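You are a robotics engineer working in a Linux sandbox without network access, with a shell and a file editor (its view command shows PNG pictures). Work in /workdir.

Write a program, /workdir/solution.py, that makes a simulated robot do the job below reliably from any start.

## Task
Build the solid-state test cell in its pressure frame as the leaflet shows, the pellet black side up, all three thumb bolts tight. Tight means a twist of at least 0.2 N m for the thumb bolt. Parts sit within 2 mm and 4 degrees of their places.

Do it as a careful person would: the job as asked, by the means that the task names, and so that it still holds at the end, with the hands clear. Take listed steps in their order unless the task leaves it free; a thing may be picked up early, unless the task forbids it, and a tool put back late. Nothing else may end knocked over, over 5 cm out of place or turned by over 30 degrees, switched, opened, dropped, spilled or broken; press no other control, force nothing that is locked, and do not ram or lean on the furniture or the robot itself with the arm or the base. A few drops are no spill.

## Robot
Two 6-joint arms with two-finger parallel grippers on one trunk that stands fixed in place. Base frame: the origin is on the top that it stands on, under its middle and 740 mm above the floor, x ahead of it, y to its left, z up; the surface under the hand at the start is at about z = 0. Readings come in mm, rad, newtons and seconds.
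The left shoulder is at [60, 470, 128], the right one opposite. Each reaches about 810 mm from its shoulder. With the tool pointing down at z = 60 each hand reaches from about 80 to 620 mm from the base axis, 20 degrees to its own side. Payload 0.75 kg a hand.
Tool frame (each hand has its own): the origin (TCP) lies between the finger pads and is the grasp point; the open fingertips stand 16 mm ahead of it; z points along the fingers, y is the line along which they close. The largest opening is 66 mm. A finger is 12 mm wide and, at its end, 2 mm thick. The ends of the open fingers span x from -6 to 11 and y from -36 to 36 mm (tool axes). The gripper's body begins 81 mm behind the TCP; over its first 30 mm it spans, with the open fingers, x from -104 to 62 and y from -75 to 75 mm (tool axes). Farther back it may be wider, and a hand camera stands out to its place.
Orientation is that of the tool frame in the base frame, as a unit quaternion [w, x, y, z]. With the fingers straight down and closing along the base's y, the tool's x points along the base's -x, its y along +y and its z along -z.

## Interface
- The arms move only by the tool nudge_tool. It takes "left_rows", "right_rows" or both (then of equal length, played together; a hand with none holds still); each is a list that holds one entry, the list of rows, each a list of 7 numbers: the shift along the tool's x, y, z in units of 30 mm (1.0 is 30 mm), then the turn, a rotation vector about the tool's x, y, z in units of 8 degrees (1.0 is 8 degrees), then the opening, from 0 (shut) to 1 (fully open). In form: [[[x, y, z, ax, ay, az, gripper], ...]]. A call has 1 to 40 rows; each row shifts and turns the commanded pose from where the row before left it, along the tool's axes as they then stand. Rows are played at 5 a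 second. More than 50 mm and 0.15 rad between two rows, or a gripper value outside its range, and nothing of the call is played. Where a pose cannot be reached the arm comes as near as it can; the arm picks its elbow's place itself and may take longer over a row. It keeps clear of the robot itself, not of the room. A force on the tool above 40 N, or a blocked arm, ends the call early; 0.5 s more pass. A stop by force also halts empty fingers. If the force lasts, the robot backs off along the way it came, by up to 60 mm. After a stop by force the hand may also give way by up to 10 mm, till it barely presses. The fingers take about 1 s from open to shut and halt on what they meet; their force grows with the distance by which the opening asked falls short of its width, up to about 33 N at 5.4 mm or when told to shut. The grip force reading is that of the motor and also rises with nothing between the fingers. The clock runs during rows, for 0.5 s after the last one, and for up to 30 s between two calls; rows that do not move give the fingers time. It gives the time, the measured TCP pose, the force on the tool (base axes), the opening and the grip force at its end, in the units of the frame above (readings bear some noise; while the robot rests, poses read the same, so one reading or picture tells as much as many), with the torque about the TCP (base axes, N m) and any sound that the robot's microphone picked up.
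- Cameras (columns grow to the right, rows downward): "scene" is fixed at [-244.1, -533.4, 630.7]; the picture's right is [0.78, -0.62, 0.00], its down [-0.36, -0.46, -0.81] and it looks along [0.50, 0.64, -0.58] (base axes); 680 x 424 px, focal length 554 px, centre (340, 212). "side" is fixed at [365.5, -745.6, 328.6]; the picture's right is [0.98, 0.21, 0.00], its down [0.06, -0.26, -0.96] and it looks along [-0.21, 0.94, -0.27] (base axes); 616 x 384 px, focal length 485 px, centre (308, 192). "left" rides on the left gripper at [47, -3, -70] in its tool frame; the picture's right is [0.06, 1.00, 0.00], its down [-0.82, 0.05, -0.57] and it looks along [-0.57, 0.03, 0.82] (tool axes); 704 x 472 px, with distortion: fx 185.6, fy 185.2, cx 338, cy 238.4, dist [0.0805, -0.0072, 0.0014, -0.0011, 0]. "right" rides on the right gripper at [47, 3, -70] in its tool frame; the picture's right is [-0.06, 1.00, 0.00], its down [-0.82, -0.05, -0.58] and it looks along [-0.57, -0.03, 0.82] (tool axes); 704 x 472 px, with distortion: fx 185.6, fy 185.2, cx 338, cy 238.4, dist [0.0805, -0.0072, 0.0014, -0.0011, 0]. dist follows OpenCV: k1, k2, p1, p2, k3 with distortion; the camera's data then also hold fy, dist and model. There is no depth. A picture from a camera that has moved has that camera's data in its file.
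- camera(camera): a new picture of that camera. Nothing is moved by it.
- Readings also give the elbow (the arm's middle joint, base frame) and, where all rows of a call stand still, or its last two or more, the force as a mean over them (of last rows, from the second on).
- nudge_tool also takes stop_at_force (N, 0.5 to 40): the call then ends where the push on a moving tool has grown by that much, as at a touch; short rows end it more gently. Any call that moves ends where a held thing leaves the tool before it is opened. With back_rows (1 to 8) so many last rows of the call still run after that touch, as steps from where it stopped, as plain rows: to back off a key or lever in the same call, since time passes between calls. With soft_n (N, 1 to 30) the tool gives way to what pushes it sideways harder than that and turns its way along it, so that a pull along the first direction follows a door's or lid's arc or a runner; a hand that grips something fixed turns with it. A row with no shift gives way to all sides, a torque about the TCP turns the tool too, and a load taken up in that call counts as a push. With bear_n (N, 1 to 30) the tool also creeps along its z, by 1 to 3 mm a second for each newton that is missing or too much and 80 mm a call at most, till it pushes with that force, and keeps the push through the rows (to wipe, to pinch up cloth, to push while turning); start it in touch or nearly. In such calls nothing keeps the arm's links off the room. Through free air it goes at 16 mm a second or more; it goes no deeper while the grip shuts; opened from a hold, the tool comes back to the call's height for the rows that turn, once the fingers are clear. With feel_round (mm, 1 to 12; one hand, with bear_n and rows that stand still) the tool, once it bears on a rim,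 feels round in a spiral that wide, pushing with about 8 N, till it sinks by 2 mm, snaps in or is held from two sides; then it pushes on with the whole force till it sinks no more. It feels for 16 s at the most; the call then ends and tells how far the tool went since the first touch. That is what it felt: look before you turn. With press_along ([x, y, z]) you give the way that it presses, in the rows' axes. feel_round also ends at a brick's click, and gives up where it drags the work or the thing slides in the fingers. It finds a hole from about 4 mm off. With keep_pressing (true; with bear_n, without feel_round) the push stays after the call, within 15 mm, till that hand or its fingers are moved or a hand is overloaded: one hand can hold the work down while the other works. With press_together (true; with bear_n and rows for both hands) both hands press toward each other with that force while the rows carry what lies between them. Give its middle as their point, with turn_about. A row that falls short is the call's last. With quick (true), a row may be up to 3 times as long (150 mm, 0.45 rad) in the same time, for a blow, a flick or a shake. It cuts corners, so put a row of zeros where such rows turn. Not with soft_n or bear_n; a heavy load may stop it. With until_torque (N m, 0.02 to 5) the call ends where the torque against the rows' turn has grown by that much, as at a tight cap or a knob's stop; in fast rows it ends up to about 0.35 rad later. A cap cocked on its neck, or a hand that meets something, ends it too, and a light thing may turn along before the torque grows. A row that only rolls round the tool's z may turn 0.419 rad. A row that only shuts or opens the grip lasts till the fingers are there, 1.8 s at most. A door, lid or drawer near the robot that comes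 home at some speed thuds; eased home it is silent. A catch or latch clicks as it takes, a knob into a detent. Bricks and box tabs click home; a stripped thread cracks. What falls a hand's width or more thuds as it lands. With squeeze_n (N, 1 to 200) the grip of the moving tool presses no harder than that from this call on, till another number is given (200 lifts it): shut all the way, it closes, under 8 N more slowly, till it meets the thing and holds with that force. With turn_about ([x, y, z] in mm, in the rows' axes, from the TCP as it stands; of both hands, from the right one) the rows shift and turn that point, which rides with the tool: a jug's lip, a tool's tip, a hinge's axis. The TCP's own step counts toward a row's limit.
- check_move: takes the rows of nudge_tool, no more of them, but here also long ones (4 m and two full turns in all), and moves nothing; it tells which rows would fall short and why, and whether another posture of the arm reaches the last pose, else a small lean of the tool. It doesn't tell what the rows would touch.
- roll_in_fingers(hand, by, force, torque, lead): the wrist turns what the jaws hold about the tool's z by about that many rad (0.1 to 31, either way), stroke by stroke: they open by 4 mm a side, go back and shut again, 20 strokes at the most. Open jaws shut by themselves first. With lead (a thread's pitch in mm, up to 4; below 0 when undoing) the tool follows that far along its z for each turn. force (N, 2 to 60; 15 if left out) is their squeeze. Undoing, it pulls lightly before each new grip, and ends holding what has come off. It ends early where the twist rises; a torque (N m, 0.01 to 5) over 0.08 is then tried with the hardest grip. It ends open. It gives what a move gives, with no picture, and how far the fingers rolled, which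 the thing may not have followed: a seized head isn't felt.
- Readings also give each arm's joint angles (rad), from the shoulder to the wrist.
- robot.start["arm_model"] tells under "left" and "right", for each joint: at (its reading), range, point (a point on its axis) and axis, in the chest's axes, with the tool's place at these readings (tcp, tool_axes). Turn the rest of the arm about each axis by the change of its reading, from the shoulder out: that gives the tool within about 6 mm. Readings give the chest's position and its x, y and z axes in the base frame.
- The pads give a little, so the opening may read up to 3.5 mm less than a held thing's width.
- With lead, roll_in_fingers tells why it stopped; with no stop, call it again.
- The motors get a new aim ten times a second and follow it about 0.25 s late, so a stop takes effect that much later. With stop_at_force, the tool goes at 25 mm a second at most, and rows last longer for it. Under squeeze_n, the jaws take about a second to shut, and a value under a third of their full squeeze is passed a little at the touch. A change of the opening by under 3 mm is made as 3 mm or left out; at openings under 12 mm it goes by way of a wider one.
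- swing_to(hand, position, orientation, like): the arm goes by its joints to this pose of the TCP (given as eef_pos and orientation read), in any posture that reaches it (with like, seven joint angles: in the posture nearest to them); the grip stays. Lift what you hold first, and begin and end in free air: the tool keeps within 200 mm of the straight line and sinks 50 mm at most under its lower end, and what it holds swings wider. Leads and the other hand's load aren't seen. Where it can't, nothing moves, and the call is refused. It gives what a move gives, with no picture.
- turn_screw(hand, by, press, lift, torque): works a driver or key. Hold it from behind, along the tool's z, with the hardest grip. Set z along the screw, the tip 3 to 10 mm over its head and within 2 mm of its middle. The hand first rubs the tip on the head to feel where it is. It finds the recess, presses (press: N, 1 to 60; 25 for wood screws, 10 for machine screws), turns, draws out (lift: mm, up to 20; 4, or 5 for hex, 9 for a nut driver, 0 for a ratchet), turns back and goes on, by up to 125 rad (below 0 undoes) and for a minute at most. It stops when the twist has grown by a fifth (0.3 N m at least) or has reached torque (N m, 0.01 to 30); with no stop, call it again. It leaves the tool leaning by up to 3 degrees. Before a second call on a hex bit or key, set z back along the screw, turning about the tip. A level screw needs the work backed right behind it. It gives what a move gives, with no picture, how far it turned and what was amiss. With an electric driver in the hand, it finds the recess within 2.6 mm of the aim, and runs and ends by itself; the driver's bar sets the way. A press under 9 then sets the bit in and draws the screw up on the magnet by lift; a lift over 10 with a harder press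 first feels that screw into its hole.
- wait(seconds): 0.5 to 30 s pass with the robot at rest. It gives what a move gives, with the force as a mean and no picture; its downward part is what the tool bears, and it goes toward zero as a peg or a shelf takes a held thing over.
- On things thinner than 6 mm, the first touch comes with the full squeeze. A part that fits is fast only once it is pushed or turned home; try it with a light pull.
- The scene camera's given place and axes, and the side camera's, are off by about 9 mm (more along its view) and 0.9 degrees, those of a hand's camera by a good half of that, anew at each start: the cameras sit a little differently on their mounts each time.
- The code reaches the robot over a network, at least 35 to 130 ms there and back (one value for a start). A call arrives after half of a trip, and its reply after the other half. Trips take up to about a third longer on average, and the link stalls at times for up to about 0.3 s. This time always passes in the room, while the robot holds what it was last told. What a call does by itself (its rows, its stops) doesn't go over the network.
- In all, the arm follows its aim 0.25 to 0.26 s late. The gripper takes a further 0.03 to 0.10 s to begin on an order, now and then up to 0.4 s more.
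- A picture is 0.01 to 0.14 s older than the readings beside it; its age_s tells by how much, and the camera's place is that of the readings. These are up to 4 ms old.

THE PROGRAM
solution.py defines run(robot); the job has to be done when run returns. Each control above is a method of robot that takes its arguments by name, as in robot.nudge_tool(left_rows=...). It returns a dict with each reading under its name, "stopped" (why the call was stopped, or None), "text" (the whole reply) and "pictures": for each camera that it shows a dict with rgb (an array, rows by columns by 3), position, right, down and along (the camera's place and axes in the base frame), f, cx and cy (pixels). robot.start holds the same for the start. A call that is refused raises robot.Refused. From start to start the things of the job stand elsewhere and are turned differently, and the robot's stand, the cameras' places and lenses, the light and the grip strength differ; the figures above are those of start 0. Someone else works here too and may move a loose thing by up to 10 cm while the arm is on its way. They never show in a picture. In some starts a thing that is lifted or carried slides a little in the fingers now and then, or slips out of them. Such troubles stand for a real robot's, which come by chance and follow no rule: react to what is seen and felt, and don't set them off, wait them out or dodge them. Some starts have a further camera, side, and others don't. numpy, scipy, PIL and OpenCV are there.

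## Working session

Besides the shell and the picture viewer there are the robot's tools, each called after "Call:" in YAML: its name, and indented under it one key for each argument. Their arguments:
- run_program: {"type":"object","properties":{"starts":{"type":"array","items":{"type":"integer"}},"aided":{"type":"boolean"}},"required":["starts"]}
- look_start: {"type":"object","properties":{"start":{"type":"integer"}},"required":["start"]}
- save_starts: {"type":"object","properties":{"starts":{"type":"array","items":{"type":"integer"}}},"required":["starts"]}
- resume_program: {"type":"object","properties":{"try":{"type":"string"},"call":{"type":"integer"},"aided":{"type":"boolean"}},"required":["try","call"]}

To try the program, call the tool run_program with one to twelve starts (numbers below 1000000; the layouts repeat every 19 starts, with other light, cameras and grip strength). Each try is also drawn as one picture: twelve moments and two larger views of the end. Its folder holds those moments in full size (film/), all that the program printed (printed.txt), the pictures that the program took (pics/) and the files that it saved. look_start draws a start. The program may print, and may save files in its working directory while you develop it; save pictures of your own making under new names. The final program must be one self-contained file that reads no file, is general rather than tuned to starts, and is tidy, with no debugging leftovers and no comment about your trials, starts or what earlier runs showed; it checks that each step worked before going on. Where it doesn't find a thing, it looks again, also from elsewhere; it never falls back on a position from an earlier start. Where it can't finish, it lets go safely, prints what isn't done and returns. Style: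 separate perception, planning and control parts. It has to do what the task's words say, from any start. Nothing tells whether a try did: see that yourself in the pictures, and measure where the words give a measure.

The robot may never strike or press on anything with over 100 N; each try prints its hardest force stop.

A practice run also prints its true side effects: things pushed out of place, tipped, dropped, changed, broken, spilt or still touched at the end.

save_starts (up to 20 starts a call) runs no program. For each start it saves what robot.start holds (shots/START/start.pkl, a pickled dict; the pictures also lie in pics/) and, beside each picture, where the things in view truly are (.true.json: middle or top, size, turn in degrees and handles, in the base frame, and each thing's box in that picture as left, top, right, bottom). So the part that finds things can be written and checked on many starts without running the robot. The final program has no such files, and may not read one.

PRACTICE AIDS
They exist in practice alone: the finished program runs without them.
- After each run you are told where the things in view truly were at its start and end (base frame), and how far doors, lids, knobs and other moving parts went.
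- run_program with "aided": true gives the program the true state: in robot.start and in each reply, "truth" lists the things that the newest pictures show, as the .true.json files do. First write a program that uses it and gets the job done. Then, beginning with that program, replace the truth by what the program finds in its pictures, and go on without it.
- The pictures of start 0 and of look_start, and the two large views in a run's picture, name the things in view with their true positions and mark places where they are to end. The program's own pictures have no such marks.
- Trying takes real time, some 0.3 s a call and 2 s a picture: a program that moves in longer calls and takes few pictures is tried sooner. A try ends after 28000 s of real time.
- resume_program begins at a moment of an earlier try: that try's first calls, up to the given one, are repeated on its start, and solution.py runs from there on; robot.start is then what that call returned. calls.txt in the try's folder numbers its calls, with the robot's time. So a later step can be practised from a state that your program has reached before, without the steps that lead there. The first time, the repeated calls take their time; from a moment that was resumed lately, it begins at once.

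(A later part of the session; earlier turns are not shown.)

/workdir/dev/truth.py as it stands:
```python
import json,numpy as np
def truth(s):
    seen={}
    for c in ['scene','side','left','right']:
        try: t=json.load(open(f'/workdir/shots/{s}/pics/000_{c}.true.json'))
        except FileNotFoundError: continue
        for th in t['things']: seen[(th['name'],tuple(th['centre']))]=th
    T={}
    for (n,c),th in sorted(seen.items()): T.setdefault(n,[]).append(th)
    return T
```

```bash
cd /workdir && cat dev/trace.py && for s in 4 9; do echo "== $s"; tail -n +1 runs/026_start$s/notes.txt | cut -c1-220 | tail -45; done
```

```text
import pickle,sys,traceback
LOG,MOVES=[],[]; NOTES=open('notes.txt','w'); JOB=[]
def fmt(x): return np.round(x,2).tolist() if isinstance(x,(np.ndarray,float)) else x
def note(*a): print('%4d'%JOB[0].arms[0].link.readings['time_s'],*map(fmt,a),flush=True,file=NOTES)
def hook(owner,name,after=None,before=None):
    f=owner[name] if isinstance(owner,dict) else getattr(owner,name)
    def g(*a,**k):
        b=before and before(*a,**k); r=f(*a,**k)
        if after: after(r,b,*a,**k)
        return r
    owner.__setitem__(name,g) if isinstance(owner,dict) else setattr(owner,name,g)
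def logged_look(p,_,arm):
    w=JOB[0].world; fr=sys._getframe(2); tag=fr.f_code.co_name+'<'+fr.f_back.f_code.co_name
    LOG.append(dict(n=len(LOG)+1,tag=tag,side=arm.side,angles=p.angles,tool=(p.tool.p,p.tool.R),mount=(p.mount.p,p.mount.R),opening=p.opening,lens=(p.focal,p.centre,p.distortion),
        base=w.base and (w.base.p,w.base.R),things=[(t.kind.name,t.pose.p,t.pose.R,t.fitted is not None) for t in w.things],fixtures=[(v.p,v.R) for v in w.fixtures.values()],
        hold=arm.hold and (arm.hold.kind.name,arm.hold.pose.p,arm.hold.pose.R),t=arm.link.readings['time_s'],step=JOB[0].to_fit[0][0].name if JOB[0].to_fit else 'tighten'))
G=globals(); N=lambda:'#%d'%len(LOG)
hook(Arm,'look',logged_look)
for n in('swing','play'): hook(Arm,n,lambda r,b,arm,aim,n=n,**k:MOVES.append((n,arm.side,b[0],arm.aimed,b[1],arm.angles,arm.link.readings['time_s'],arm.hold and arm.hold.kind.name,arm.bias.copy(),arm.reading('moment'),arm.reading('force'),arm.calibration.values.copy())),lambda arm,*a,**k:(arm.aimed,arm.angles))
hook(Arm,'check',None,lambda arm,r:r['stopped'] and note('STOP',r['stopped'][:170]))
hook(Link,'call',lambda r,b,link,name,**k:[note('SOUND',l) for l in r['text'].split('\n') if 'sound' in l.lower() or 'hear' in l.lower()])
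hook(Scout,'take_stock',lambda r,b,s:note('stock',len(s.world.things),len(s.world.fixtures),[len(a.calibration.base_sightings) for a in s.arms]))
hook(Scout,'survey',lambda r,b,s:note('survey',s.world.base.p,s.world.base.yaw/DEG,[len(a.calibration.base_sightings) for a in s.arms],[fmt(a.calibration.values[:6]/DEG) for a in s.arms]))
hook(Scout,'find',lambda r,b,s,t,near:note('found',t.kind.name,t.pose.p,'tilt',t.pose.tilt/DEG,'yaw',t.pose.yaw/DEG,'middle',t.pose.apply(UP*t.kind.shape.height/2),'near',near))
hook(G,'search_fallen',lambda r,b,p,shape,*a,**k:r.pose and note('  fallen',a[2],r.support,r.pose.apply(UP*shape.height/2),r.pose.tilt/DEG,r.pose.yaw/DEG))
hook(Fitter,'rake',lambda r,b,f,k:note('raked',k.part.pose.p),lambda f,k:note('RAKE',k.part.kind.name,k.start,k.grip.kind.tips,k.slant/DEG,k.yaw/DEG,k.pull))
hook(Fitter,'set_down',None,lambda f,a,pl,*x:note('SET DOWN',pl.p,pl.tilt/DEG))
hook(G,'search',lambda r,b,p,shape,*a,**k:r.pose and note('  search',round(shape.radius),shape.height,r.support,r.pose and r.pose.p))
hook(G,'see_loose',lambda r,b,p,t,pl,w,s,hd:note('  loose',N(),r.pose.p-pl.p,r.support,r.points,tint([p],r.pose.apply(LOOKS[t.kind.shape].probe)) if s>5 else ''))
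hook(G,'see_held',lambda r,b,p,h,w:note('  held',N(),p.tool.R.T@(p.tool@h.pose).change_to(r.pose)[:3],p.tool.R.T@(p.tool@h.pose).change_to(r.pose)[3:]/DEG,r.support,r.points,'z',r.pose.p[2]))
hook(G,'see_base',lambda r,b,p,w,*a:note('  base',N(),r and np.r_[w.base.change_to(r.pose if hasattr(r,'pose') else r)[:3],wrap(r.yaw-w.base.yaw)/DEG]))
hook(G,'see_fitted',lambda r,b,p,t,ex,w,*a,**k:note('  fitted',t[0].kind.name,w.base.local(r.pose.p),r.pose.tilt/DEG,r.support,r.points))
hook(Fitter,'take',lambda r,b,f,t:note('  hold',t.arm.hold.pose.p,t.arm.opening,t.arm.reading('finger_force')),lambda f,t:note('TAKE',t.thing.kind.name,t.arm.side,round(t.lean/DEG),t.thing.pose.p,round(t.thing.pose.tilt/DEG)))
def fed(r,b,f,arm,tool,depth):
    pt=arm.hold.pose.p; D=[np.r_[arm.calibration.tool(m[5]).apply(pt)-tool.apply(pt),m[10][2]] for m in MOVES[b:] if m[0]=='swing']
    note('  feed',round(depth,1),len(D),'end %.1f(%.1f,%.1f)%.0fN |'%(D[-1][2],D[-1][0],D[-1][1],D[-1][3]),' '.join('%.1f(%.1f,%.1f)%.0f'%(d[2],d[0],d[1],d[3]) for d in D))
hook(Arm,'feel_floor',lambda r,b,arm,*a:note('  floor',r,arm.reading('force')[2]))
hook(Fitter,'feed',fed,lambda *a:len(MOVES))
hook(G,'see_bolt_tip',lambda r,b,ps,bolt:note('  tip',N(),r.p-bolt.p))
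hook(Fitter,'drop_in',lambda r,b,f,arm:note('  drop_in',r,arm.opening))
hook(Fitter,'check_seat',lambda r,b,f,t,*a:note('SEAT',t.kind.name,r))
hook(G,'search_leaflet',lambda r,b,*a:note('  leaflet',r.support,r.pose and np.r_[r.pose.p[:2],r.pose.yaw/DEG]))
hook(Turner,'tighten',None,lambda t:note('TIGHTEN',t.arm.side,t.strokes.lean/DEG,(t.strokes.first-t.strokes.last)/DEG))
hook(Turner,'watch',lambda r,b,t:note('  bolt',N(),r))
hook(Arm,'turn',lambda r,b,arm,way,tq:note('  turn',r,round(wrap(arm.tool.yaw-way[-1].yaw)/DEG),arm.reading('moment'),arm.miss(way[-1],HUB),arm.opening))
hook(Turner,'torque_up',lambda r,b,t:note('  torque',r,' '.join('%.1f:%.2f'%(wrap(yaw_and_lean(t.arm.calibration.tool(m[5]))[0]-t.strokes.first)/DEG,m[9][2]) for m in MOVES[b:] if m[0]=='swing')),lambda t:len(MOVES))
hook(Job,'recover',None,lambda j,t:note('RECOVER',t))
hook(Job,'give_up',None,lambda j,t:note('GIVE UP',t))
hook(Job,'__init__',lambda r,b,j,robot:JOB.append(j))
def print(*a,_p=print,**k):
    if 'file' in k or not str(a[0]).startswith(('fitted','tight')): _p(*a,**k)
_run=run
def run(robot):
    try: _run(robot); note('END')
    finally: pickle.dump((LOG,MOVES),open('log.pkl','wb'))
== 4
  87   search 85 27.0 0.87 [244.61, -285.69, 0.0]
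  87   search 98 14.0 0.97 [277.59, 107.51, 0.0]
  87   leaflet 0.96 [337.64, -72.23, -4.39]
  87   search 59 13.6 0.59 [-86.08, -160.24, 0.0]
  87   search 20 14 0.76 [189.46, 79.42, 0.0]
  87   search 20 14 0.93 [406.33, -366.94, 0.0]
  87   search 20 38 0.81 [-45.26, 222.72, 0.0]
  87   search 16 24 0.75 [163.72, 162.71, 0.0]
  87   search 20 24 0.82 [77.43, 166.5, 0.0]
  87   search 16 38 0.84 [197.92, 314.5, 0.0]
  87 stock 16 3 [4, 4]
 183 survey [211.65, -89.52, 0.0] 145.68 [11, 11] [[-1.03, 0.37, -0.55, 1.03, -2.04, -1.09], [-0.57, 0.53, -0.38, -1.59, 2.38, 2.09]]
 183 clutter 792 [[60.0, -396.0], [96.0, -384.0], [132.0, -456.0], [216.0, -348.0], [264.0, -360.0], [492.0, -336.0]]
 183 RAKE pressure plate [-84.89, -160.77, 0.0] 72 40.0 151.0 60.0
 183 TAKE spacer sleeve right 40 [231.06, -229.9, 8.0] 0
 207   loose #37 [-0.88, 2.3, 0.73] 0.95 120 [0.22, 0.12, -0.03]
 213   loose #38 [-0.18, -0.22, -0.13] 0.74 120 
 215   loose #39 [-0.07, 0.26, 0.3] 0.78 91 
 218   hold [53.78, 0.07, 71.02] 12.7 28.8
 239   held #40 [-0.69, 0.07, 1.13] [0.12, 0.1, -0.1] 0.7 126 z 43.96
 246   held #41 [-1.0, -0.27, 1.62] [-0.02, 0.07, 0.01] 0.81 111 z 23.49
 246   loose #41 [-0.81, 1.2, 1.04] 0.76 140 [-0.27, -0.3, -0.62]
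 254   held #42 [-0.38, -0.17, 2.31] [0.05, 0.54, -0.04] 0.8 112 z 23.18
 254   loose #42 [-5.57, 3.77, 0.69] 0.8 142 [-0.22, -0.37, -0.65]
 262   held #43 [-0.87, -0.25, 1.42] [0.07, -0.26, -0.06] 0.78 112 z 21.84
 262   loose #43 [-6.5, 2.57, 0.23] 0.83 142 [-0.17, -0.36, -0.67]
 270   held #44 [-0.82, -0.08, 0.94] [0.04, -0.53, -0.04] 0.74 115 z 22.34
 270   loose #44 [-4.85, 6.99, 0.14] 0.81 142 [-0.13, -0.4, -0.69]
 281 SET DOWN [229.93, -227.55, 8.0] 0.05
 298   held #45 [0.34, 0.97, -0.72] [-0.46, -0.72, 0.39] 0.76 127 z 43.87
 305   feed 19.0 7 end 0.4(-0.2,-0.8)5N | 3.9(1.1,-0.9)0 2.3(0.4,-0.3)-0 2.1(-0.1,-0.3)-0 0.9(0.1,0.0)1 0.2(-0.2,-0.8)4 0.4(-0.2,-0.8)4 0.4(-0.2,-0.8)5
 305   held #46 [-1.02, 0.03, 0.43] [-0.02, -1.13, 0.03] 0.86 126 z 27.71
 344   feed 19.0 44 end -20.3(0.2,-0.3)8N | 2.0(0.4,-2.3)-2 3.9(-0.4,0.6)-0 3.3(-0.9,0.8)-0 2.9(-0.9,0.7)-0 3.1(-0.3,0.8)-1 2.3(-0.5,0.2)1 2.6(-0.6,-0.3)-0 2.6(-0.6,-0.3)-1 2.6(-0.6,-0.3)-0 2.2(-0.3,0.5)0 1.2(-0.5,0.1)1 
 344   held #47 [0.68, 0.06, -0.72] [-0.04, 0.36, 0.03] 0.9 91 z 6.83
 350 raked [-30.41, -186.26, 0.0]
== 9
  88   search 85 27.0 0.83 [267.97, -414.04, 0.0]
  88   search 98 14.0 0.96 [284.53, 131.59, 0.0]
  88   leaflet 0.7 [417.48, -161.58, -4.73]
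  88   search 59 13.6 0.77 [-5.38, -312.92, 0.0]
  88   search 20 14 0.72 [-70.3, -83.11, 0.0]
  88   search 20 14 0.93 [358.72, -234.85, 0.0]
  88   search 20 38 0.87 [112.88, 31.41, 0.0]
  88   search 16 24 0.84 [469.03, 100.7, 0.0]
  88   search 20 24 0.84 [293.09, -42.55, 0.0]
  88   search 16 38 0.88 [-19.52, 182.31, 0.0]
  88 stock 16 3 [3, 5]
 185 survey [155.49, -110.06, 0.0] -153.19 [9, 12] [[1.0, -0.31, 0.1, -3.26, -0.67, 0.56], [-0.58, -0.55, 0.41, 0.63, 0.13, -3.24]]
 185 clutter 595 [[60.0, -468.0], [84.0, -408.0], [108.0, -420.0], [132.0, -468.0], [156.0, -480.0], [228.0, -408.0], [252.0, -480.0], [252.0, -336.0], [264.0, -348.0], [276.0, -360.0], [288.0, -360.0], [300.0, -336.0], 
 185 RAKE white cup [-69.21, -83.68, 0.0] 78 45.0 158.5 60.0
 185 TAKE spacer sleeve right 35 [254.3, -357.9, 8.0] 0
 207   loose #37 [-0.75, 0.32, 0.99] 0.88 120 [0.43, 0.11, -0.09]
 213   loose #38 [0.3, -0.07, 0.3] 0.82 120 
 215   loose #39 [0.44, 0.36, -0.28] 0.83 91 
 218   hold [50.41, -0.05, 81.28] 12.6 21.0
 235   held #40 [-0.4, -0.25, 2.32] [-0.08, 1.97, 0.05] 0.94 126 z 29.88
 242   held #41 [-0.12, 0.06, 0.99] [-0.1, 0.92, 0.07] 0.96 108 z 10.81
 242   loose #41 [0.06, -0.48, -1.16] 0.76 134 [0.2, 0.08, -0.04]
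 250   held #42 [-0.05, 0.0, 0.39] [-0.04, 0.39, 0.03] 0.97 105 z 8.42
 250   loose #42 [0.23, 2.71, -0.94] 0.87 136 [0.48, 0.04, 0.03]
 257   held #43 [-0.23, -0.06, 0.36] [0.0, 0.03, -0.0] 0.98 110 z 8.88
 257   loose #43 [1.76, 1.25, -0.7] 0.91 139 [0.57, 0.05, -0.0]
 263   held #44 [-0.04, -0.02, 0.07] [0.0, 0.0, -0.0] 0.97 110 z 8.31
 263   loose #44 [2.0, 0.79, -0.63] 0.95 140 [0.54, 0.04, -0.01]
 268 SET DOWN [254.28, -357.28, 8.0] 0.04
 281   held #45 [1.12, 0.52, -1.24] [-0.13, -0.05, 0.11] 0.85 127 z 43.05
 302   feed 19.0 22 end -20.2(1.2,0.0)9N | 3.4(0.0,0.8)1 2.2(-0.1,-0.2)0 1.1(0.5,0.1)2 0.9(1.4,0.1)2 -0.4(0.9,-0.1)2 -1.4(0.5,-0.2)1 -2.4(0.5,-0.3)1 -3.4(0.7,-0.5)1 -3.8(0.5,-0.5)2 -5.0(0.3,-0.6)2 -6.7(0.2,-0.6)0 -8.5(0.
 302   held #46 [0.77, -0.18, -0.97] [0.12, 0.18, -0.1] 0.84 92 z 7.09
 309 raked [-9.92, -101.17, 0.0]
 309 TAKE white cup right 58 [-9.92, -101.17, 0.0] 0
 322   loose #47 [0.12, -0.01, -0.3] 0.91 139 [0.47, 0.1, -0.07]
 327   loose #48 [0.23, -0.31, 0.08] 0.77 75 
 330   loose #49 [1.83, -2.34, 0.05] 0.81 49 
 332   hold [14.91, 0.04, 15.6] 38.9 14.4
 332 SET DOWN [130.0, -250.0, 0.0] 0.0
 338   held #50 [-0.28, 0.61, 0.02] [0.03, -0.62, -0.05] 0.86 72 z 18.2
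 348   floor 1.33 5.1
 354 END
```

View /workdir/runs/026_start4/film.png

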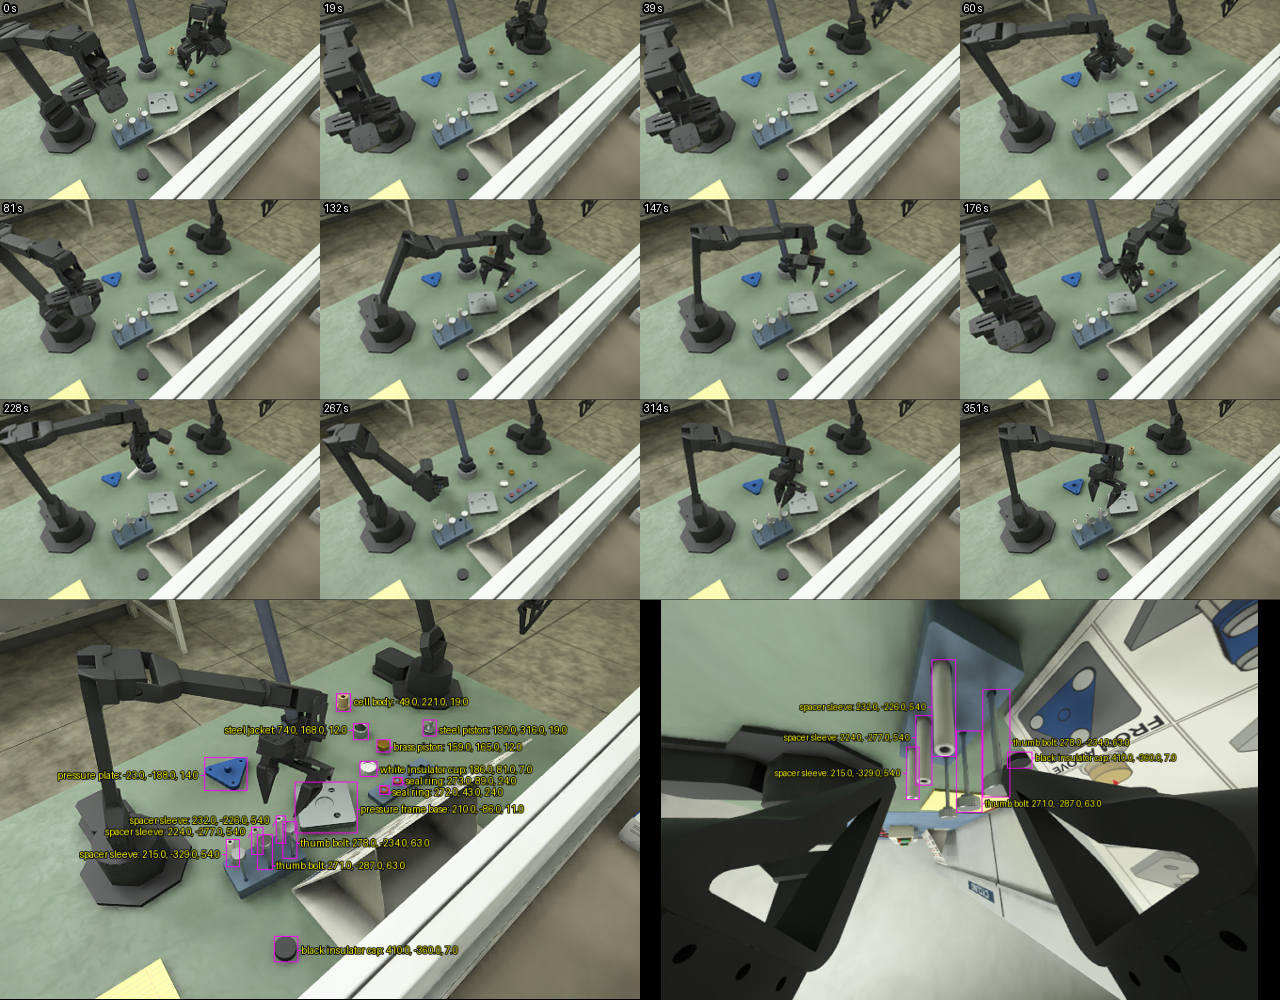

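```bash
cd /workdir && cat dev/an45.py dev/an47.py dev/plancheck.py dev/load.py | cut -c1-260
```

```text
exec(open('/workdir/dev/load.py').read())
K={k.name:k for k in vars(Kinds).values() if isinstance(k,Kind)}
def world_of(e):
    w=World(); w.base=Pose(*e['base'])
    for n,p,R,f in e['things']:
        t=Thing(K[n],Pose(p,R)); t.fitted=w.base.inverse()@t.pose if f else None; w.things.append(t)
    for s,(p,R) in zip((RACK,TRAY,LEAFLET),e['fixtures']): w.fixtures[s]=Pose(p,R)
    return w
if __name__=='__main__':
  for run,ns in (('025_start59',range(104,117)),('025_start64',range(40,52))):
    for p in run_pictures(run,lambda e:e['n'] in ns and e['hold']):
        w=world_of(p.e); k=K[p.e['hold'][0]]; th=[t for t in w.things if t.kind is k and t.fitted is None][0]
        h=Hold(th,Pose(*p.e['hold'][1:]),0.85,None); f=see_held(p,h,w); print(run,p.e['n'],k.name,(p.tool@h.pose).change_to(f.pose)*[1,1,1,57,57,57],round(f.support,2))
  for run in sorted(glob.glob('runs/02[235]_start*/log.pkl')):
    run=run.split('/')[1]; L=pickle.load(open(f'runs/{run}/log.pkl','rb')); L=L[0] if isinstance(L,tuple) else L
    j=[e['n'] for e in L if e['step']=='steel jacket' and e['tag'].startswith('insert')][-1:]
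    pp=[e['n'] for e in L if e['step']=='pellet' and (e['tag'].startswith('insert') or e['tag'].startswith('visit<look_round'))][-3:]
    out=[]
    for q in run_pictures(run,lambda e:e['n'] in j+pp):
        w=world_of(q.e); mates=[t for t in w.things if t.kind is Kinds.body]+[t for t in w.things if t.kind is Kinds.jacket and t.fitted]
        base=see_base(q,w) or w.base
        fit=see_fitted(q,mates,base@mates[0].fitted,w,None,0.7); top=(base@Pose(at_height(base.local(fit.pose.p),71.))).p
        out.append('%s%d:%d'%(q.e['step'][-6:-5].upper()+q.tag[0],q.e['n'],shows_pellet(q,top)))
    if out: print(run,*out)
exec(open('/workdir/dev/plancheck.py').read().split("if __name__")[0])
for s,k in ((4,Kinds.plate),(9,Kinds.cup)):
  for off in (-3,-1.5,0,1.5):
    j=seeded(s); w=j.world; part=w.unfitted(k)[0]; j.arms[1].calibration.values[0]=off*DEG
    if k is Kinds.plate:
        for kk,p in LEAFLET_STEPS[:9]: w.unfitted(kk)[0].fitted=Pose(at_height(p,kk.seat))
        w.move_base(w.base)
    t=time.time(); r=plan_raking(j.arms,w,part)
    print(s,off,can_take(j.arms,w,part,leans_within(-20,70)),r and (r.grip.kind.tips,round(r.slant/DEG),round(r.yaw/DEG),r.pull,r.grip.thing.pose.p),round(time.time()-t))
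exec(open('/workdir/dev/load.py').read()); exec(open('/workdir/dev/truth.py').read()); import time
NAMES={'white insulator cup':Kinds.cup,'steel piston':Kinds.steel_piston,'cell body':Kinds.body,'steel jacket':Kinds.jacket,'brass piston':Kinds.brass_piston,'black insulator cap':Kinds.cap,'pressure plate':Kinds.plate}
def seeded(s):
    class R: start=pickle.load(open(f'/workdir/shots/{s}/start.pkl','rb'))
    j=Job(R); w=j.world; T=truth(s); T2=truth((s+19)%38)
    for n in T2:
        if len(T.get(n,[]))<len(T2[n]): T[n]=T2[n]
    t=T['pressure frame base'][0]; w.move_base(Pose(t['centre'],rot_z(t['yaw']*DEG)))
    for n,k in NAMES.items():
        t=T[n][0]; Rz=rot_z(t['yaw']*DEG); w.things.append(Thing(k,Pose(at_height(t['centre']+(Rz@[0,-11.25,0] if k is Kinds.plate else np.zeros(3)),0),Rz)))
    ry=rot_z(T['spacer sleeve'][0]['yaw']*DEG); ty=rot_z(T['cell pellet'][0]['yaw']*DEG)
    w.fixtures[RACK]=Pose(at_height(np.mean([t['centre'] for t in T['spacer sleeve']],0)+ry@[0,25,0],0),ry); w.fixtures[TRAY]=Pose(at_height(T['cell pellet'][0]['centre']+ty@[21.5,0,0],0),ty)
    for h,c in CONTENTS.items(): w.things+=[Thing(k,w.fixtures[h]@Pose(p),h) for k,p in c]
    try: l=pickle.load(open('/workdir/tmp/leaflets.pkl','rb'))[s%19]; w.fixtures[LEAFLET]=Pose(*l)
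    except Exception: pass
    return j
if __name__=='__main__':
  for s in map(int,sys.argv[1:]):
    j=seeded(s); w=j.world; j.put_far_places_first(); out=[]; t0=time.time()
    class F:
        def take(self,g):
            self.g=g; a=g.arm; t=gripping(g.kind,g.thing.pose,g.yaw,g.lean).shifted(UP*lift_off(g.kind))
            if a.planner.route(a.planner.parking,t,OPEN) is None: out.append('NOWAY')
        def set_down(self,arm,place,*a): self.g.thing.pose=place; out.append('F%s%d>'%(arm.side[0],round(self.g.lean/DEG)))
        def insert(self,t,spot): g=t.grip; g.thing.fitted=Pose(at_height(spot,g.kind.seat)); w.move_base(w.base); out.append('%s:%s%d'%(g.kind.name.split()[-1][:4],g.arm.side[0],round(g.lean/DEG)))
        def rake(self,r): self.take(r.grip); r.part.pose=r.part.pose.shifted(-r.pull*heading(r.yaw)); out.append('RAKE%s(%d,%d,%d,yaw%d)'%(r.grip.arm.side[0],r.grip.kind.tips,round(r.slant/DEG),r.pull,r.yaw/DEG))
    j.fitter=F()
    for k,p in j.to_fit:
        try: j.fit(k,p) or j.fit(k,p) or j.fit(k,p)
        except Trouble as e:
            out.append(k.name.upper()+':NONE'); th=[t for t in w.things if t.kind is k and t.fitted is None][0]; th.fitted=Pose(at_height(p,k.seat)); w.move_base(w.base)
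    for b in w.fitted(BOLT):
        st=plan_strokes(j.arms,w,b); out.append('T%s%d/%d'%(st.arm.side[0],round(st.lean/DEG),round((st.first-st.last)/DEG)) if st else 'T:NONE')
    print(s,'L' if LEAFLET in w.fixtures else '-',' '.join(out),'%.0fs'%(time.time()-t0),flush=True)
import glob,pickle,sys
for f in sorted(glob.glob('/workdir/src/*.py')): exec(compile(open(f).read(),f,'exec'))
np.set_printoptions(linewidth=220,suppress=True,precision=2)
def old_pictures(run):
    """pictures of the early data runs with nominal poses"""
    L=pickle.load(open(f'/workdir/runs/{run}/log.pkl','rb')); st=L[0]['r']; last=st; out=[]
    K={h:Kinematics(st['arm_model'][h],np.array([0,0,128.])) for h in('left','right')}
    rd=lambda r,h:np.array(r[h+'_joint angles'])[JOINTS]*K[h].signs
    M={h:Pose(st[h+'_eef_pos'],Rotation.from_quat(np.roll(st[h+'_orientation'],-1)).as_matrix()).inverse()@camera_pose(st['pictures'][h]) for h in K}
    for e in L:
        if 'left_eef_pos' in e['r']: last=e['r']
        if e['call']=='camera' and e['kw']['camera'] in K:
            h=e['kw']['camera']; a=rd(last,h)
            p=Picture(e['r']['pictures'][h],a,K[h].forward(a),M[h],last[h+'_opening']); p.h=h; p.tag=e['tag']; p.truth=e['r'].get('truth'); out.append(p)
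    return out,K,M,st
def sheet(ims,cols,name):
    ims=list(ims)
    while len(ims)%cols: ims.append(ims[0]*0)
    cv2.imwrite(name,np.vstack([np.hstack(ims[i:i+cols]) for i in range(0,len(ims),cols)]))
def crop(pic,pts,size=300,half=None,extra=(),centre=None):
    uv=pic.project(pts); c=(uv.min(0)+uv.max(0))/2 if centre is None else centre; half=half or np.ptp(uv,axis=0).max()/2+8; k=size/(2*half)
    A=np.array([[k,0,size/2-k*c[0]],[0,k,size/2-k*c[1]]]); im=cv2.warpAffine(np.ascontiguousarray(pic.rgb[:,:,::-1]),A,(size,size),flags=cv2.INTER_CUBIC)
    for col,P in[((0,0,255),pts)]+list(extra):
        if len(P):
            for u in pic.project(P)@A[:,:2].T+A[:,2]: cv2.circle(im,(int(u[0]*4),int(u[1]*4)),4,col,-1,cv2.LINE_AA,2)
    return im

def old_calibrated(st_,fingers=True):
    P,K,M,st=old_pictures(f'011_start{st_}'); C={h:Calibration(K[h],M[h]) for h in K}
    t=[t for t in st['truth'] if t['name']=='pressure frame base'][0]; base=Pose(at_height(t['centre'],0),rot_z(t['yaw']*DEG))
    def update():
        for p in P: p.tool=C[p.h].tool(p.angles); p.mount=C[p.h].mount; p.mask_fingers()
    if fingers:
        for h in K:
            for p in [p for p in P if p.h==h and p.tag=='survey'][:2]:
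                f=find_fingertips(p)
                if f.support>.6: C[h].note_fingers(p,f)
        base=calibrate(list(C.values()),base)
    update()
    for search,doubt in((35,[15]*3+[.05]*3),(4,[3]*3+[.02]*3)):
        for h in K: C[h].base_sightings=[]
        for p in P:
            f=fit_pose(p,BASE,base,doubt,search); p.basefit=f
            if f.support*f.points>(100 if search>10 else 70) and f.support>.75: C[p.h].note_base(p,f)
        base=calibrate(list(C.values()),base); update()
    return P,C,base,st
def calibrated_pictures():
    D=pickle.load(open('/workdir/tmp/cal.pkl','rb'))
    for s,(P,base,truth) in D.items():
        for p in P: p.start=s; p.base=base; yield p
def revive(p):
    q=Picture(dict(rgb=p.rgb,f=p.focal[0],fy=p.focal[1],cx=p.centre[0],cy=p.centre[1],dist=p.distortion),p.angles,p.tool,p.mount,p.opening); q.mask_fingers()
    for k in('tag','truth','h','start','base'): setattr(q,k,getattr(p,k,None))
    return q

import os
def run_pictures(run,pick=lambda e:True):
    """pictures of a logged run, with the poses believed at the time"""
    L=pickle.load(open(f'/workdir/runs/{run}/log.pkl','rb')); L=L[0] if isinstance(L,tuple) else L
    files=sorted((f for f in glob.glob(f'/workdir/runs/{run}/pics/*.png') if not os.path.basename(f).startswith('000')),key=lambda f:int(os.path.basename(f).split('_')[0]))
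    for e in L:
        if not pick(e): continue
        f,c,d=e['lens']; p=Picture(dict(rgb=cv2.imread(files[e['n']-1])[:,:,::-1].copy(),f=f[0],fy=f[1],cx=c[0],cy=c[1],dist=d),e['angles'],Pose(*e['tool']),Pose(*e['mount']),e['opening'])
        p.mask_fingers(); p.e=e; p.tag=e['tag']; p.base=e['base'] and Pose(*e['base']); p.h=e['side']; yield p
def zoom(p,point,half=45,size=300,label=None,pts=()):
    c=p.project(np.array(point,float)); k=size/(2*half); A=np.array([[-k,0,size/2+k*c[0]],[0,-k,size/2+k*c[1]]])
    im=cv2.warpAffine(np.ascontiguousarray(p.rgb[:,:,::-1]),A,(size,size),flags=cv2.INTER_CUBIC)
    if len(pts):
        for u in p.project(pts)@A[:,:2].T+A[:,2]: cv2.circle(im,(int(u[0]*4),int(u[1]*4)),4,(0,0,255),-1,cv2.LINE_AA,2)
    cv2.putText(im,label or p.tag,(3,12),0,.45,(0,255,255),1); return im

def survey_set(run,calibrated=True):
    """survey pictures with the run's final calibration recovered from its logged base pictures"""
    s=int(run.split('start')[1]); st=pickle.load(open(f'/workdir/shots/{s if s<38 else s%19}/start.pkl','rb'))
    class R: start=st
    W=World(); L=Link(R); A={h:Arm(L,h,W) for h in('left','right')}
    P=list(run_pictures(run,lambda e:e['tag'] in('survey','fingers','base')))
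    for h in A: A[h].calibration.nominal_mount=[p for p in P if p.h==h][0].mount
    for p in P: p.arm=A[p.h]
    def update():
        for p in P: p.tool=p.arm.calibration.tool(p.angles); p.mount=p.arm.calibration.mount; p.mask_fingers()
    update()
    for p in P:
        if p.tag=='fingers':
            f=find_fingertips(p)
            if f.support>.6: p.arm.calibration.note_fingers(p,f)
    C=[a.calibration for a in A.values()]; base=calibrate(C,P[0].base); update()
    if calibrated:
        for search,doubt in((35,[15]*3+[.05]*3),(4,[3]*3+[.02]*3)):
            for c in C: c.base_sightings=[]
            for p in P:
                if p.tag=='base' or calibrated=='all':
                    f=fit_pose(p,BASE,base,doubt,search)
                    if f.support*f.points>70 and f.support>.7: p.arm.calibration.note_base(p,f)
            base=calibrate(C,base); update()
    return P,A,base
```

```bash
cd /workdir && for s in 0 1 2; do echo "== $s"; sed -n '/clutter/,$p' runs/026_start$s/notes.txt | grep -v "search\|clutter" | cut -c1-170 ; done
```

```text
== 0
 178 TAKE spacer sleeve left 0 [253.71, -25.43, 8.0] 0
 210   loose #37 [0.18, -0.13, 0.21] 0.98 120 [0.5, 0.11, -0.11]
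 216   loose #38 [0.04, 0.01, 0.01] 0.92 120 
 220   loose #39 [-0.71, 0.27, 0.94] 0.87 81 
 223   hold [4.42, 0.34, 89.0] 12.8 19.4
 226 DROP [253.95, 38.45, 61.33]
 227 RECOVER forced drop
 247   fallen 0.0 0.34 [307.72, 36.58, 7.0] 90.0 -175.75
 247   fallen 27.0 0.77 [254.4, -1.71, 34.0] 90.0 91.69
 247   fallen 21.0 0.5 [297.47, 89.47, 28.0] 90.0 -89.42
 247 found spacer sleeve [255.74, -47.19, 34.0] tilt 90.0 yaw 91.69 middle [254.4, -1.71, 34.0] near [255.26, 39.87, 138.42]
 247    truth spacer sleeve [253.0, 0.0, 36.0] [14.0, 13.0, 91.0] -126.0
 247    truth spacer sleeve [255.0, -77.0, 54.0] [14.0, 13.0, 91.0] -87.0
 247    truth spacer sleeve [258.0, -129.0, 54.0] [14.0, 13.0, 91.0] -87.0
 247 TAKE spacer sleeve left 58 [255.74, -47.19, 34.0] 90
 257   loose #43 [0.54, -1.27, -0.08] 0.59 112 [0.34, 0.1, -0.06]
 263   loose #44 [0.2, -0.47, -0.44] 0.54 112 
 266   loose #45 [-2.1, -1.72, 0.08] 0.46 79 
 266 RECOVER the spacer sleeve is not where it was
 296   fallen 0.0 0.45 [320.91, -38.64, 7.0] 90.0 93.89
 296   fallen 27.0 0.46 [304.93, -155.16, 34.0] 90.0 3.57
 296   fallen 21.0 0.42 [192.87, 82.2, 28.0] 90.0 91.01
 296   fallen 14.0 0.01 [136.35, -156.17, 21.0] 90.0 69.2
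 375   fallen 0.0 0.27 [331.58, -379.22, 7.0] 90.0 -94.85
 375   fallen 27.0 0.28 [242.41, -18.94, 34.0] 90.0 -84.02
 375   fallen 21.0 0.45 [189.62, 120.05, 28.0] 90.0 90.83
 375   fallen 14.0 0.49 [337.87, 227.05, 21.0] 90.0 89.02
 469   fallen 0.0 0.35 [-70.1, -423.21, 7.0] 90.0 1.06
 469   fallen 27.0 0.37 [274.46, -145.61, 34.0] 90.0 3.44
 469   fallen 21.0 0.61 [297.21, 120.92, 28.0] 90.0 90.67
 469   fallen 14.0 0.55 [304.76, 229.18, 21.0] 90.0 -90.85
 469 found spacer sleeve [297.74, 75.42, 28.0] tilt 90.0 yaw 90.67 middle [297.21, 120.92, 28.0] near [254.39, -50.64, 34.0]
 469    truth spacer sleeve [252.0, 4.0, 34.0] [14.0, 13.0, 91.0] -114.0
 469 TAKE spacer sleeve left 54 [297.74, 75.42, 28.0] 90
 509   loose #81 [1.15, 0.57, 0.34] 0.45 112 [-0.3, 0.06, -0.08]
 521   floor 0.63 4.1
 523   loose #82 [-0.16, -0.01, -0.03] 0.44 112 
 525   loose #83 [-0.01, 0.25, -0.02] 0.45 77 
 525 RECOVER the spacer sleeve is not where it was
 549   fallen 0.0 0.54 [200.58, 35.38, 7.0] 90.0 -4.31
 549   fallen 27.0 0.62 [310.86, -40.36, 34.0] 90.0 -86.21
 549   fallen 21.0 0.45 [298.85, 91.2, 28.0] 90.0 90.54
 549   fallen 14.0 0.35 [305.45, 221.86, 21.0] 90.0 89.0
 549 found spacer sleeve [263.08, -57.38, 27.0] tilt 0.0 yaw 0.0 middle [263.08, -57.38, 72.5] near [298.71, 76.23, 28.0]
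 549    truth spacer sleeve [252.0, 4.0, 34.0] [14.0, 13.0, 91.0] -114.0
 549    truth spacer sleeve [255.0, -77.0, 54.0] [14.0, 13.0, 91.0] -87.0
 549    truth spacer sleeve [258.0, -129.0, 54.0] [14.0, 13.0, 91.0] -87.0
 549 TAKE brass piston left 0 [317.65, 547.16, 0.0] 0
 559   loose #87 [-0.22, -2.0, 0.19] 0.94 83 [-0.76, 0.34, 1.08]
 565   loose #88 [0.24, 0.08, 0.3] 0.89 83 
 569   loose #89 [0.28, -0.25, 0.57] 0.96 51 
 571 STOP stopped in row 6 (left hand): the held thing left the tool; the commanded pose is now the measured one
 571 RECOVER the left arm was stopped: stopped in row 6 (left hand): the held thing left the tool; the commanded pose is now the measured one
 590   fallen 0.0 0.86 [317.6, 594.6, 12.0] 180.0 -110.76
 590 found brass piston [317.6, 594.6, 24.0] tilt 180.0 yaw -110.76 middle [317.6, 594.6, 12.0] near [318.05, 544.75, 53.45]
 590    truth brass piston [319.0, 594.0, 12.0] [32.0, 32.0, 24.0] 143.0
== 1
 177 TAKE spacer sleeve right 0 [216.46, -380.44, 8.0] 0
 196   loose #37 [-0.53, 0.71, 0.28] 0.99 120 [0.35, 0.11, -0.08]
 200   loose #38 [-0.02, 0.01, 0.0] 0.9 120 
 204   loose #39 [-0.34, -0.34, 0.61] 0.88 81 
 206   hold [2.98, 0.23, 87.73] 13.0 19.0
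 210 DROP [257.97, -288.1, 151.61]
 211 SOUND heard: thud
 211 RECOVER forced drop
 226 found spacer sleeve [258.49, -288.37, 0.0] tilt 0.0 yaw -0.0 middle [258.49, -288.37, 45.5] near [259.19, -287.19, 227.39]
 226    truth spacer sleeve [177.0, -284.0, 54.0] [14.0, 13.0, 91.0] -68.0
 226    truth spacer sleeve [197.0, -332.0, 54.0] [14.0, 13.0, 91.0] -68.0
 226    truth spacer sleeve [259.0, -288.0, 46.0] [14.0, 13.0, 91.0] -72.0
 226 TAKE brass piston left 4 [201.22, 142.11, 0.0] 0
 239   loose #43 [-0.08, -2.06, -1.41] 0.77 84 [-0.23, 0.34, 1.03]
 243   loose #44 [-0.23, -0.18, 0.56] 0.62 84 
 246   loose #45 [0.71, 0.97, 0.48] 0.77 54 
 249   hold [4.29, 0.37, 29.76] 31.2 17.9
 251 DROP [210.03, 107.72, 45.65]
 252 RECOVER forced drop
 271   fallen 0.0 0.74 [172.16, 140.78, 12.0] 180.0 -84.98
 271   fallen 21.0 0.27 [133.76, -16.37, 33.54] 51.63 -22.07
 271   fallen 14.0 0.29 [196.65, 60.24, 26.54] 51.63 162.54
 271 found brass piston [172.16, 140.78, 24.0] tilt 180.0 yaw -84.98 middle [172.16, 140.78, 12.0] near [210.3, 106.1, 63.72]
 271    truth brass piston [174.0, 140.0, 12.0] [32.0, 32.0, 24.0] -106.0
 271 TAKE brass piston left -126 [172.16, 140.78, 24.0] 180
 309   loose #49 [-2.15, -2.08, -0.71] 0.8 109 [-1.01, 0.22, 1.23]
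 321   floor 1.55 4.6
 323   loose #50 [0.75, 8.58, -2.31] 0.39 106 
 323 RECOVER the brass piston is not where it was
 344 found brass piston [171.55, 140.7, 24.0] tilt 179.99 yaw -84.97 middle [171.55, 140.7, 12.0] near [170.01, 138.7, 24.0]
 344    truth brass piston [174.0, 140.0, 12.0] [32.0, 32.0, 24.0] -106.0
 344 TAKE brass piston left -126 [171.55, 140.7, 24.0] 180
 386   loose #54 [-2.0, -1.67, -0.93] 0.79 110 [-1.14, 0.22, 1.29]
 397   floor 1.34 4.5
 398   loose #55 [4.39, 8.59, -2.04] 0.33 105 
 398 RECOVER the brass piston is not where it was
 419 found brass piston [171.79, 140.7, 24.0] tilt 179.99 yaw -84.95 middle [171.79, 140.69, 12.0] near [169.55, 139.03, 24.0]
 419    truth brass piston [174.0, 140.0, 12.0] [32.0, 32.0, 24.0] -106.0
 419 TAKE brass piston left -126 [171.79, 140.7, 24.0] 180
 461   loose #59 [-1.58, -1.92, -0.6] 0.8 109 [-1.06, 0.21, 1.32]
 472   floor 1.62 6.8
 474   loose #60 [1.19, 14.91, -1.69] 0.4 105 
 474 FAILED the brass piston is not where it was
 479 TAKE thumb bolt right 0 [262.9, -365.12, 3.5] 0
 492   loose #61 [-0.02, 1.78, -1.2] 0.58 91 [-0.26, 0.1, -0.08]
 496   loose #62 [0.08, 0.04, 0.22] 0.51 103 
 501   loose #63 [-0.34, 0.48, -0.1] 0.5 82 
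 503   hold [3.24, 0.39, 127.59] 24.7 19.1
 505 DROP [262.49, -362.99, 59.2]
 506 RECOVER forced drop
 525   fallen 0.0 0.26 [203.56, -237.03, 8.42] 84.76 -148.36
 525   fallen 27.0 0.34 [238.86, -300.95, 86.5] 180.0 -166.63
 525 found thumb bolt [264.67, -364.65, 3.5] tilt 0.09 yaw -68.01 middle [264.71, -364.73, 63.0] near [262.87, -362.65, 175.29]
 525    truth thumb bolt [242.0, -315.0, 63.0] [26.0, 26.0, 119.0] -68.0
 525 END
== 2
 183 TAKE spacer sleeve right 0 [296.54, -312.99, 8.0] 0
 199   loose #37 [-0.08, 0.42, 0.82] 0.95 120 [0.33, 0.1, -0.06]
 205   loose #38 [0.0, 0.06, -0.14] 0.88 120 
 208   loose #39 [-0.05, 0.53, 0.61] 0.88 77 
 211   hold [3.06, -0.58, 89.33] 12.6 19.9
 214 DROP [312.58, -211.99, 151.05]
 216 RECOVER forced drop
 231   fallen 0.0 0.62 [226.8, -235.81, 7.0] 90.0 -26.34
 231   fallen 27.0 0.38 [301.9, -189.52, 34.0] 90.0 -168.05
 231   fallen 14.0 0.15 [183.56, -110.92, 21.0] 90.0 84.1
 231 found spacer sleeve [186.02, -215.63, 7.0] tilt 90.0 yaw -26.34 middle [226.8, -235.81, 7.0] near [312.38, -211.39, 228.49]
 231    truth spacer sleeve [273.0, -213.0, 54.0] [14.0, 13.0, 91.0] -78.0
 231    truth spacer sleeve [229.0, -236.0, 23.0] [14.0, 13.0, 91.0] -89.0
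 231 NO FETCH
 231 TAKE brass piston right 0 [273.98, -115.28, 0.0] 0
 239   loose #43 [-0.96, 2.13, -0.84] 0.83 82 [-0.45, 0.36, 1.09]
 245   loose #44 [0.06, 0.15, 1.06] 0.88 82 
 249   loose #45 [0.96, 1.03, 0.23] 0.88 52 
 252   hold [2.49, 0.02, 29.73] 31.2 17.4
 254 DROP [274.68, -85.18, 46.53]
 255 RECOVER forced drop
 274   fallen 0.0 0.83 [341.95, -56.08, 12.0] 180.0 51.56
 274   fallen 27.0 0.13 [269.26, -198.3, 39.54] 51.63 -23.95
 274   fallen 21.0 0.29 [216.46, 20.5, 33.54] 51.63 -78.36
 274   fallen 14.0 0.27 [208.29, -112.01, 26.54] 51.63 -52.92
 274 found brass piston [341.95, -56.08, 24.0] tilt 180.0 yaw 51.56 middle [341.95, -56.08, 12.0] near [275.0, -84.55, 64.58]
 274    truth brass piston [340.0, -58.0, 12.0] [32.0, 32.0, 24.0] 89.0
 274 TAKE brass piston right -126 [341.95, -56.08, 24.0] 180
 293   loose #49 [11.5, 27.95, 2.0] 0.09 109 [-0.01, -0.0, 0.01]
 293 RECOVER the brass piston is not where it was
 314   fallen 0.0 0.85 [302.64, -115.2, 12.0] 180.0 -119.36
 314   fallen 27.0 0.23 [337.24, -189.76, 43.0] 90.0 12.93
 314   fallen 21.0 0.25 [216.51, 19.03, 33.54] 51.63 -32.62
 314   fallen 14.0 0.25 [216.98, -110.5, 26.54] 51.63 -84.32
 314 found brass piston [302.64, -115.2, 24.0] tilt 180.0 yaw -119.36 middle [302.64, -115.2, 12.0] near [341.95, -56.08, 24.0]
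 314    truth brass piston [300.0, -117.0, 12.0] [32.0, 32.0, 24.0] 89.0
 314 TAKE brass piston right 143 [302.64, -115.2, 24.0] 180
 328   loose #53 [0.38, 0.75, -1.35] 0.74 109 [-0.52, 0.07, 0.01]
 340   floor 1.7 4.3
 341   loose #54 [0.9, -0.25, -0.21] 0.49 108 
 347   loose #55 [0.4, -0.36, -0.2] 0.51 97 
 349   hold [14.68, -0.68, -3.96] 30.6 32.5
 349 SET DOWN [318.0, -75.0, 16.0] 90.0
 358   held #56 [-1.78, 0.47, 2.22] [-0.07, 0.12, -0.05] 0.58 90 z 33.47
 362   floor 1.44 4.5
 381   fallen 0.0 0.42 [335.94, -78.24, 12.0] 180.0 -179.52
 381   fallen 27.0 0.45 [337.21, -196.04, 43.0] 90.0 11.77
 381   fallen 21.0 0.29 [216.77, 18.08, 33.54] 51.63 -39.23
 381   fallen 14.0 0.27 [217.41, -124.05, 26.54] 51.63 90.53
 381 found brass piston [318.1, -78.24, 16.0] tilt 90.0 yaw -0.34 middle [330.1, -78.31, 16.0] near [330.43, -75.29, 16.0]
 381    truth brass piston [327.0, -80.0, 16.0] [32.0, 32.0, 24.0] 89.0
 381 TAKE brass piston right 58 [318.1, -78.24, 16.0] 90
 393   loose #60 [0.55, 0.07, 0.6] 0.78 90 [-0.86, 0.08, 0.22]
 401   loose #61 [-0.19, 0.03, 0.08] 0.71 89 
 404   loose #62 [-0.12, 0.38, -0.23] 0.89 61 
 406   hold [19.52, 0.14, 22.81] 30.6 32.7
 406 SET DOWN [330.0, -50.0, 0.0] 0.0
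 419   held #63 [-0.18, -0.03, 0.76] [-0.09, 0.04, 0.14] 0.73 62 z 13.78
 423   floor 1.87 7.2
 446   fallen 0.0 0.64 [330.08, -51.34, 12.0] 180.0 146.1
 446   fallen 27.0 0.29 [334.28, -179.71, 43.0] 90.0 12.18
 446   fallen 21.0 0.26 [218.45, 24.42, 33.54] 51.63 -53.54
 446   fallen 14.0 0.29 [212.52, -114.31, 26.54] 51.63 -27.03
 446 found brass piston [330.06, -51.44, 0.0] tilt 0.0 yaw 126.32 middle [330.06, -51.44, 12.0] near [329.39, -50.25, 12.0]
 446    truth brass piston [328.0, -54.0, 12.0] [32.0, 32.0, 24.0] -96.0
 446 FAILED a step doesn't come to an end
 455 TAKE thumb bolt right 16 [346.4, -305.45, 3.5] 0
 463   loose #67 [-1.1, 1.61, -0.86] 0.54 107 [-0.12, 0.09, -0.05]
 470   loose #68 [0.51, 0.48, 0.08] 0.64 115 
 474   loose #69 [-0.64, 0.8, 0.29] 0.63 93 
 475 STOP stopped in row 6 (right hand): the held thing left the tool; the commanded pose is now the measured one
 475 RECOVER the right arm was stopped: stopped in row 6 (right hand): the held thing left the tool; the commanded pose is now the measured one
 495   fallen 0.0 0.33 [268.79, -294.14, 8.42] 84.76 100.74
 495   fallen 27.0 0.4 [331.95, -233.13, 86.5] 180.0 -59.2
 495 found thumb bolt [345.9, -306.18, 3.5] tilt 0.2 yaw -78.08 middle [345.99, -306.37, 63.0] near [345.77, -302.9, 150.88]
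 495    truth thumb bolt [331.0, -255.0, 63.0] [26.0, 26.0, 119.0] -78.0
 495 TAKE thumb bolt right 16 [334.88, -253.28, 3.5] 0
 507   loose #73 [-0.87, 0.33, -0.4] 0.57 108 [-0.32, 0.08, -0.01]
 512   loose #74 [0.08, 0.37, -0.05] 0.57 114 
 517   loose #75 [-0.02, 0.57, -0.12] 0.73 93 
 520   hold [35.44, 0.71, 123.34] 24.6 18.1
 522 DROP [332.81, -252.69, 57.56]
 523 RECOVER forced drop
 543   fallen 0.0 0.32 [216.18, -284.43, 8.42] 84.76 68.88
 543   fallen 27.0 0.29 [265.83, -191.67, 35.42] 84.76 -114.77
 543   fallen 14.0 0.13 [185.61, -128.0, 22.42] 84.76 -35.5
 543 found thumb bolt [333.77, -255.94, 3.5] tilt 0.17 yaw -78.08 middle [333.89, -256.07, 63.0] near [332.92, -253.02, 175.13]
 543    truth thumb bolt [321.0, -202.0, 63.0] [26.0, 26.0, 119.0] -78.0
 543    truth thumb bolt [330.0, -256.0, 63.0] [26.0, 26.0, 119.0] -78.0
 543 END
```

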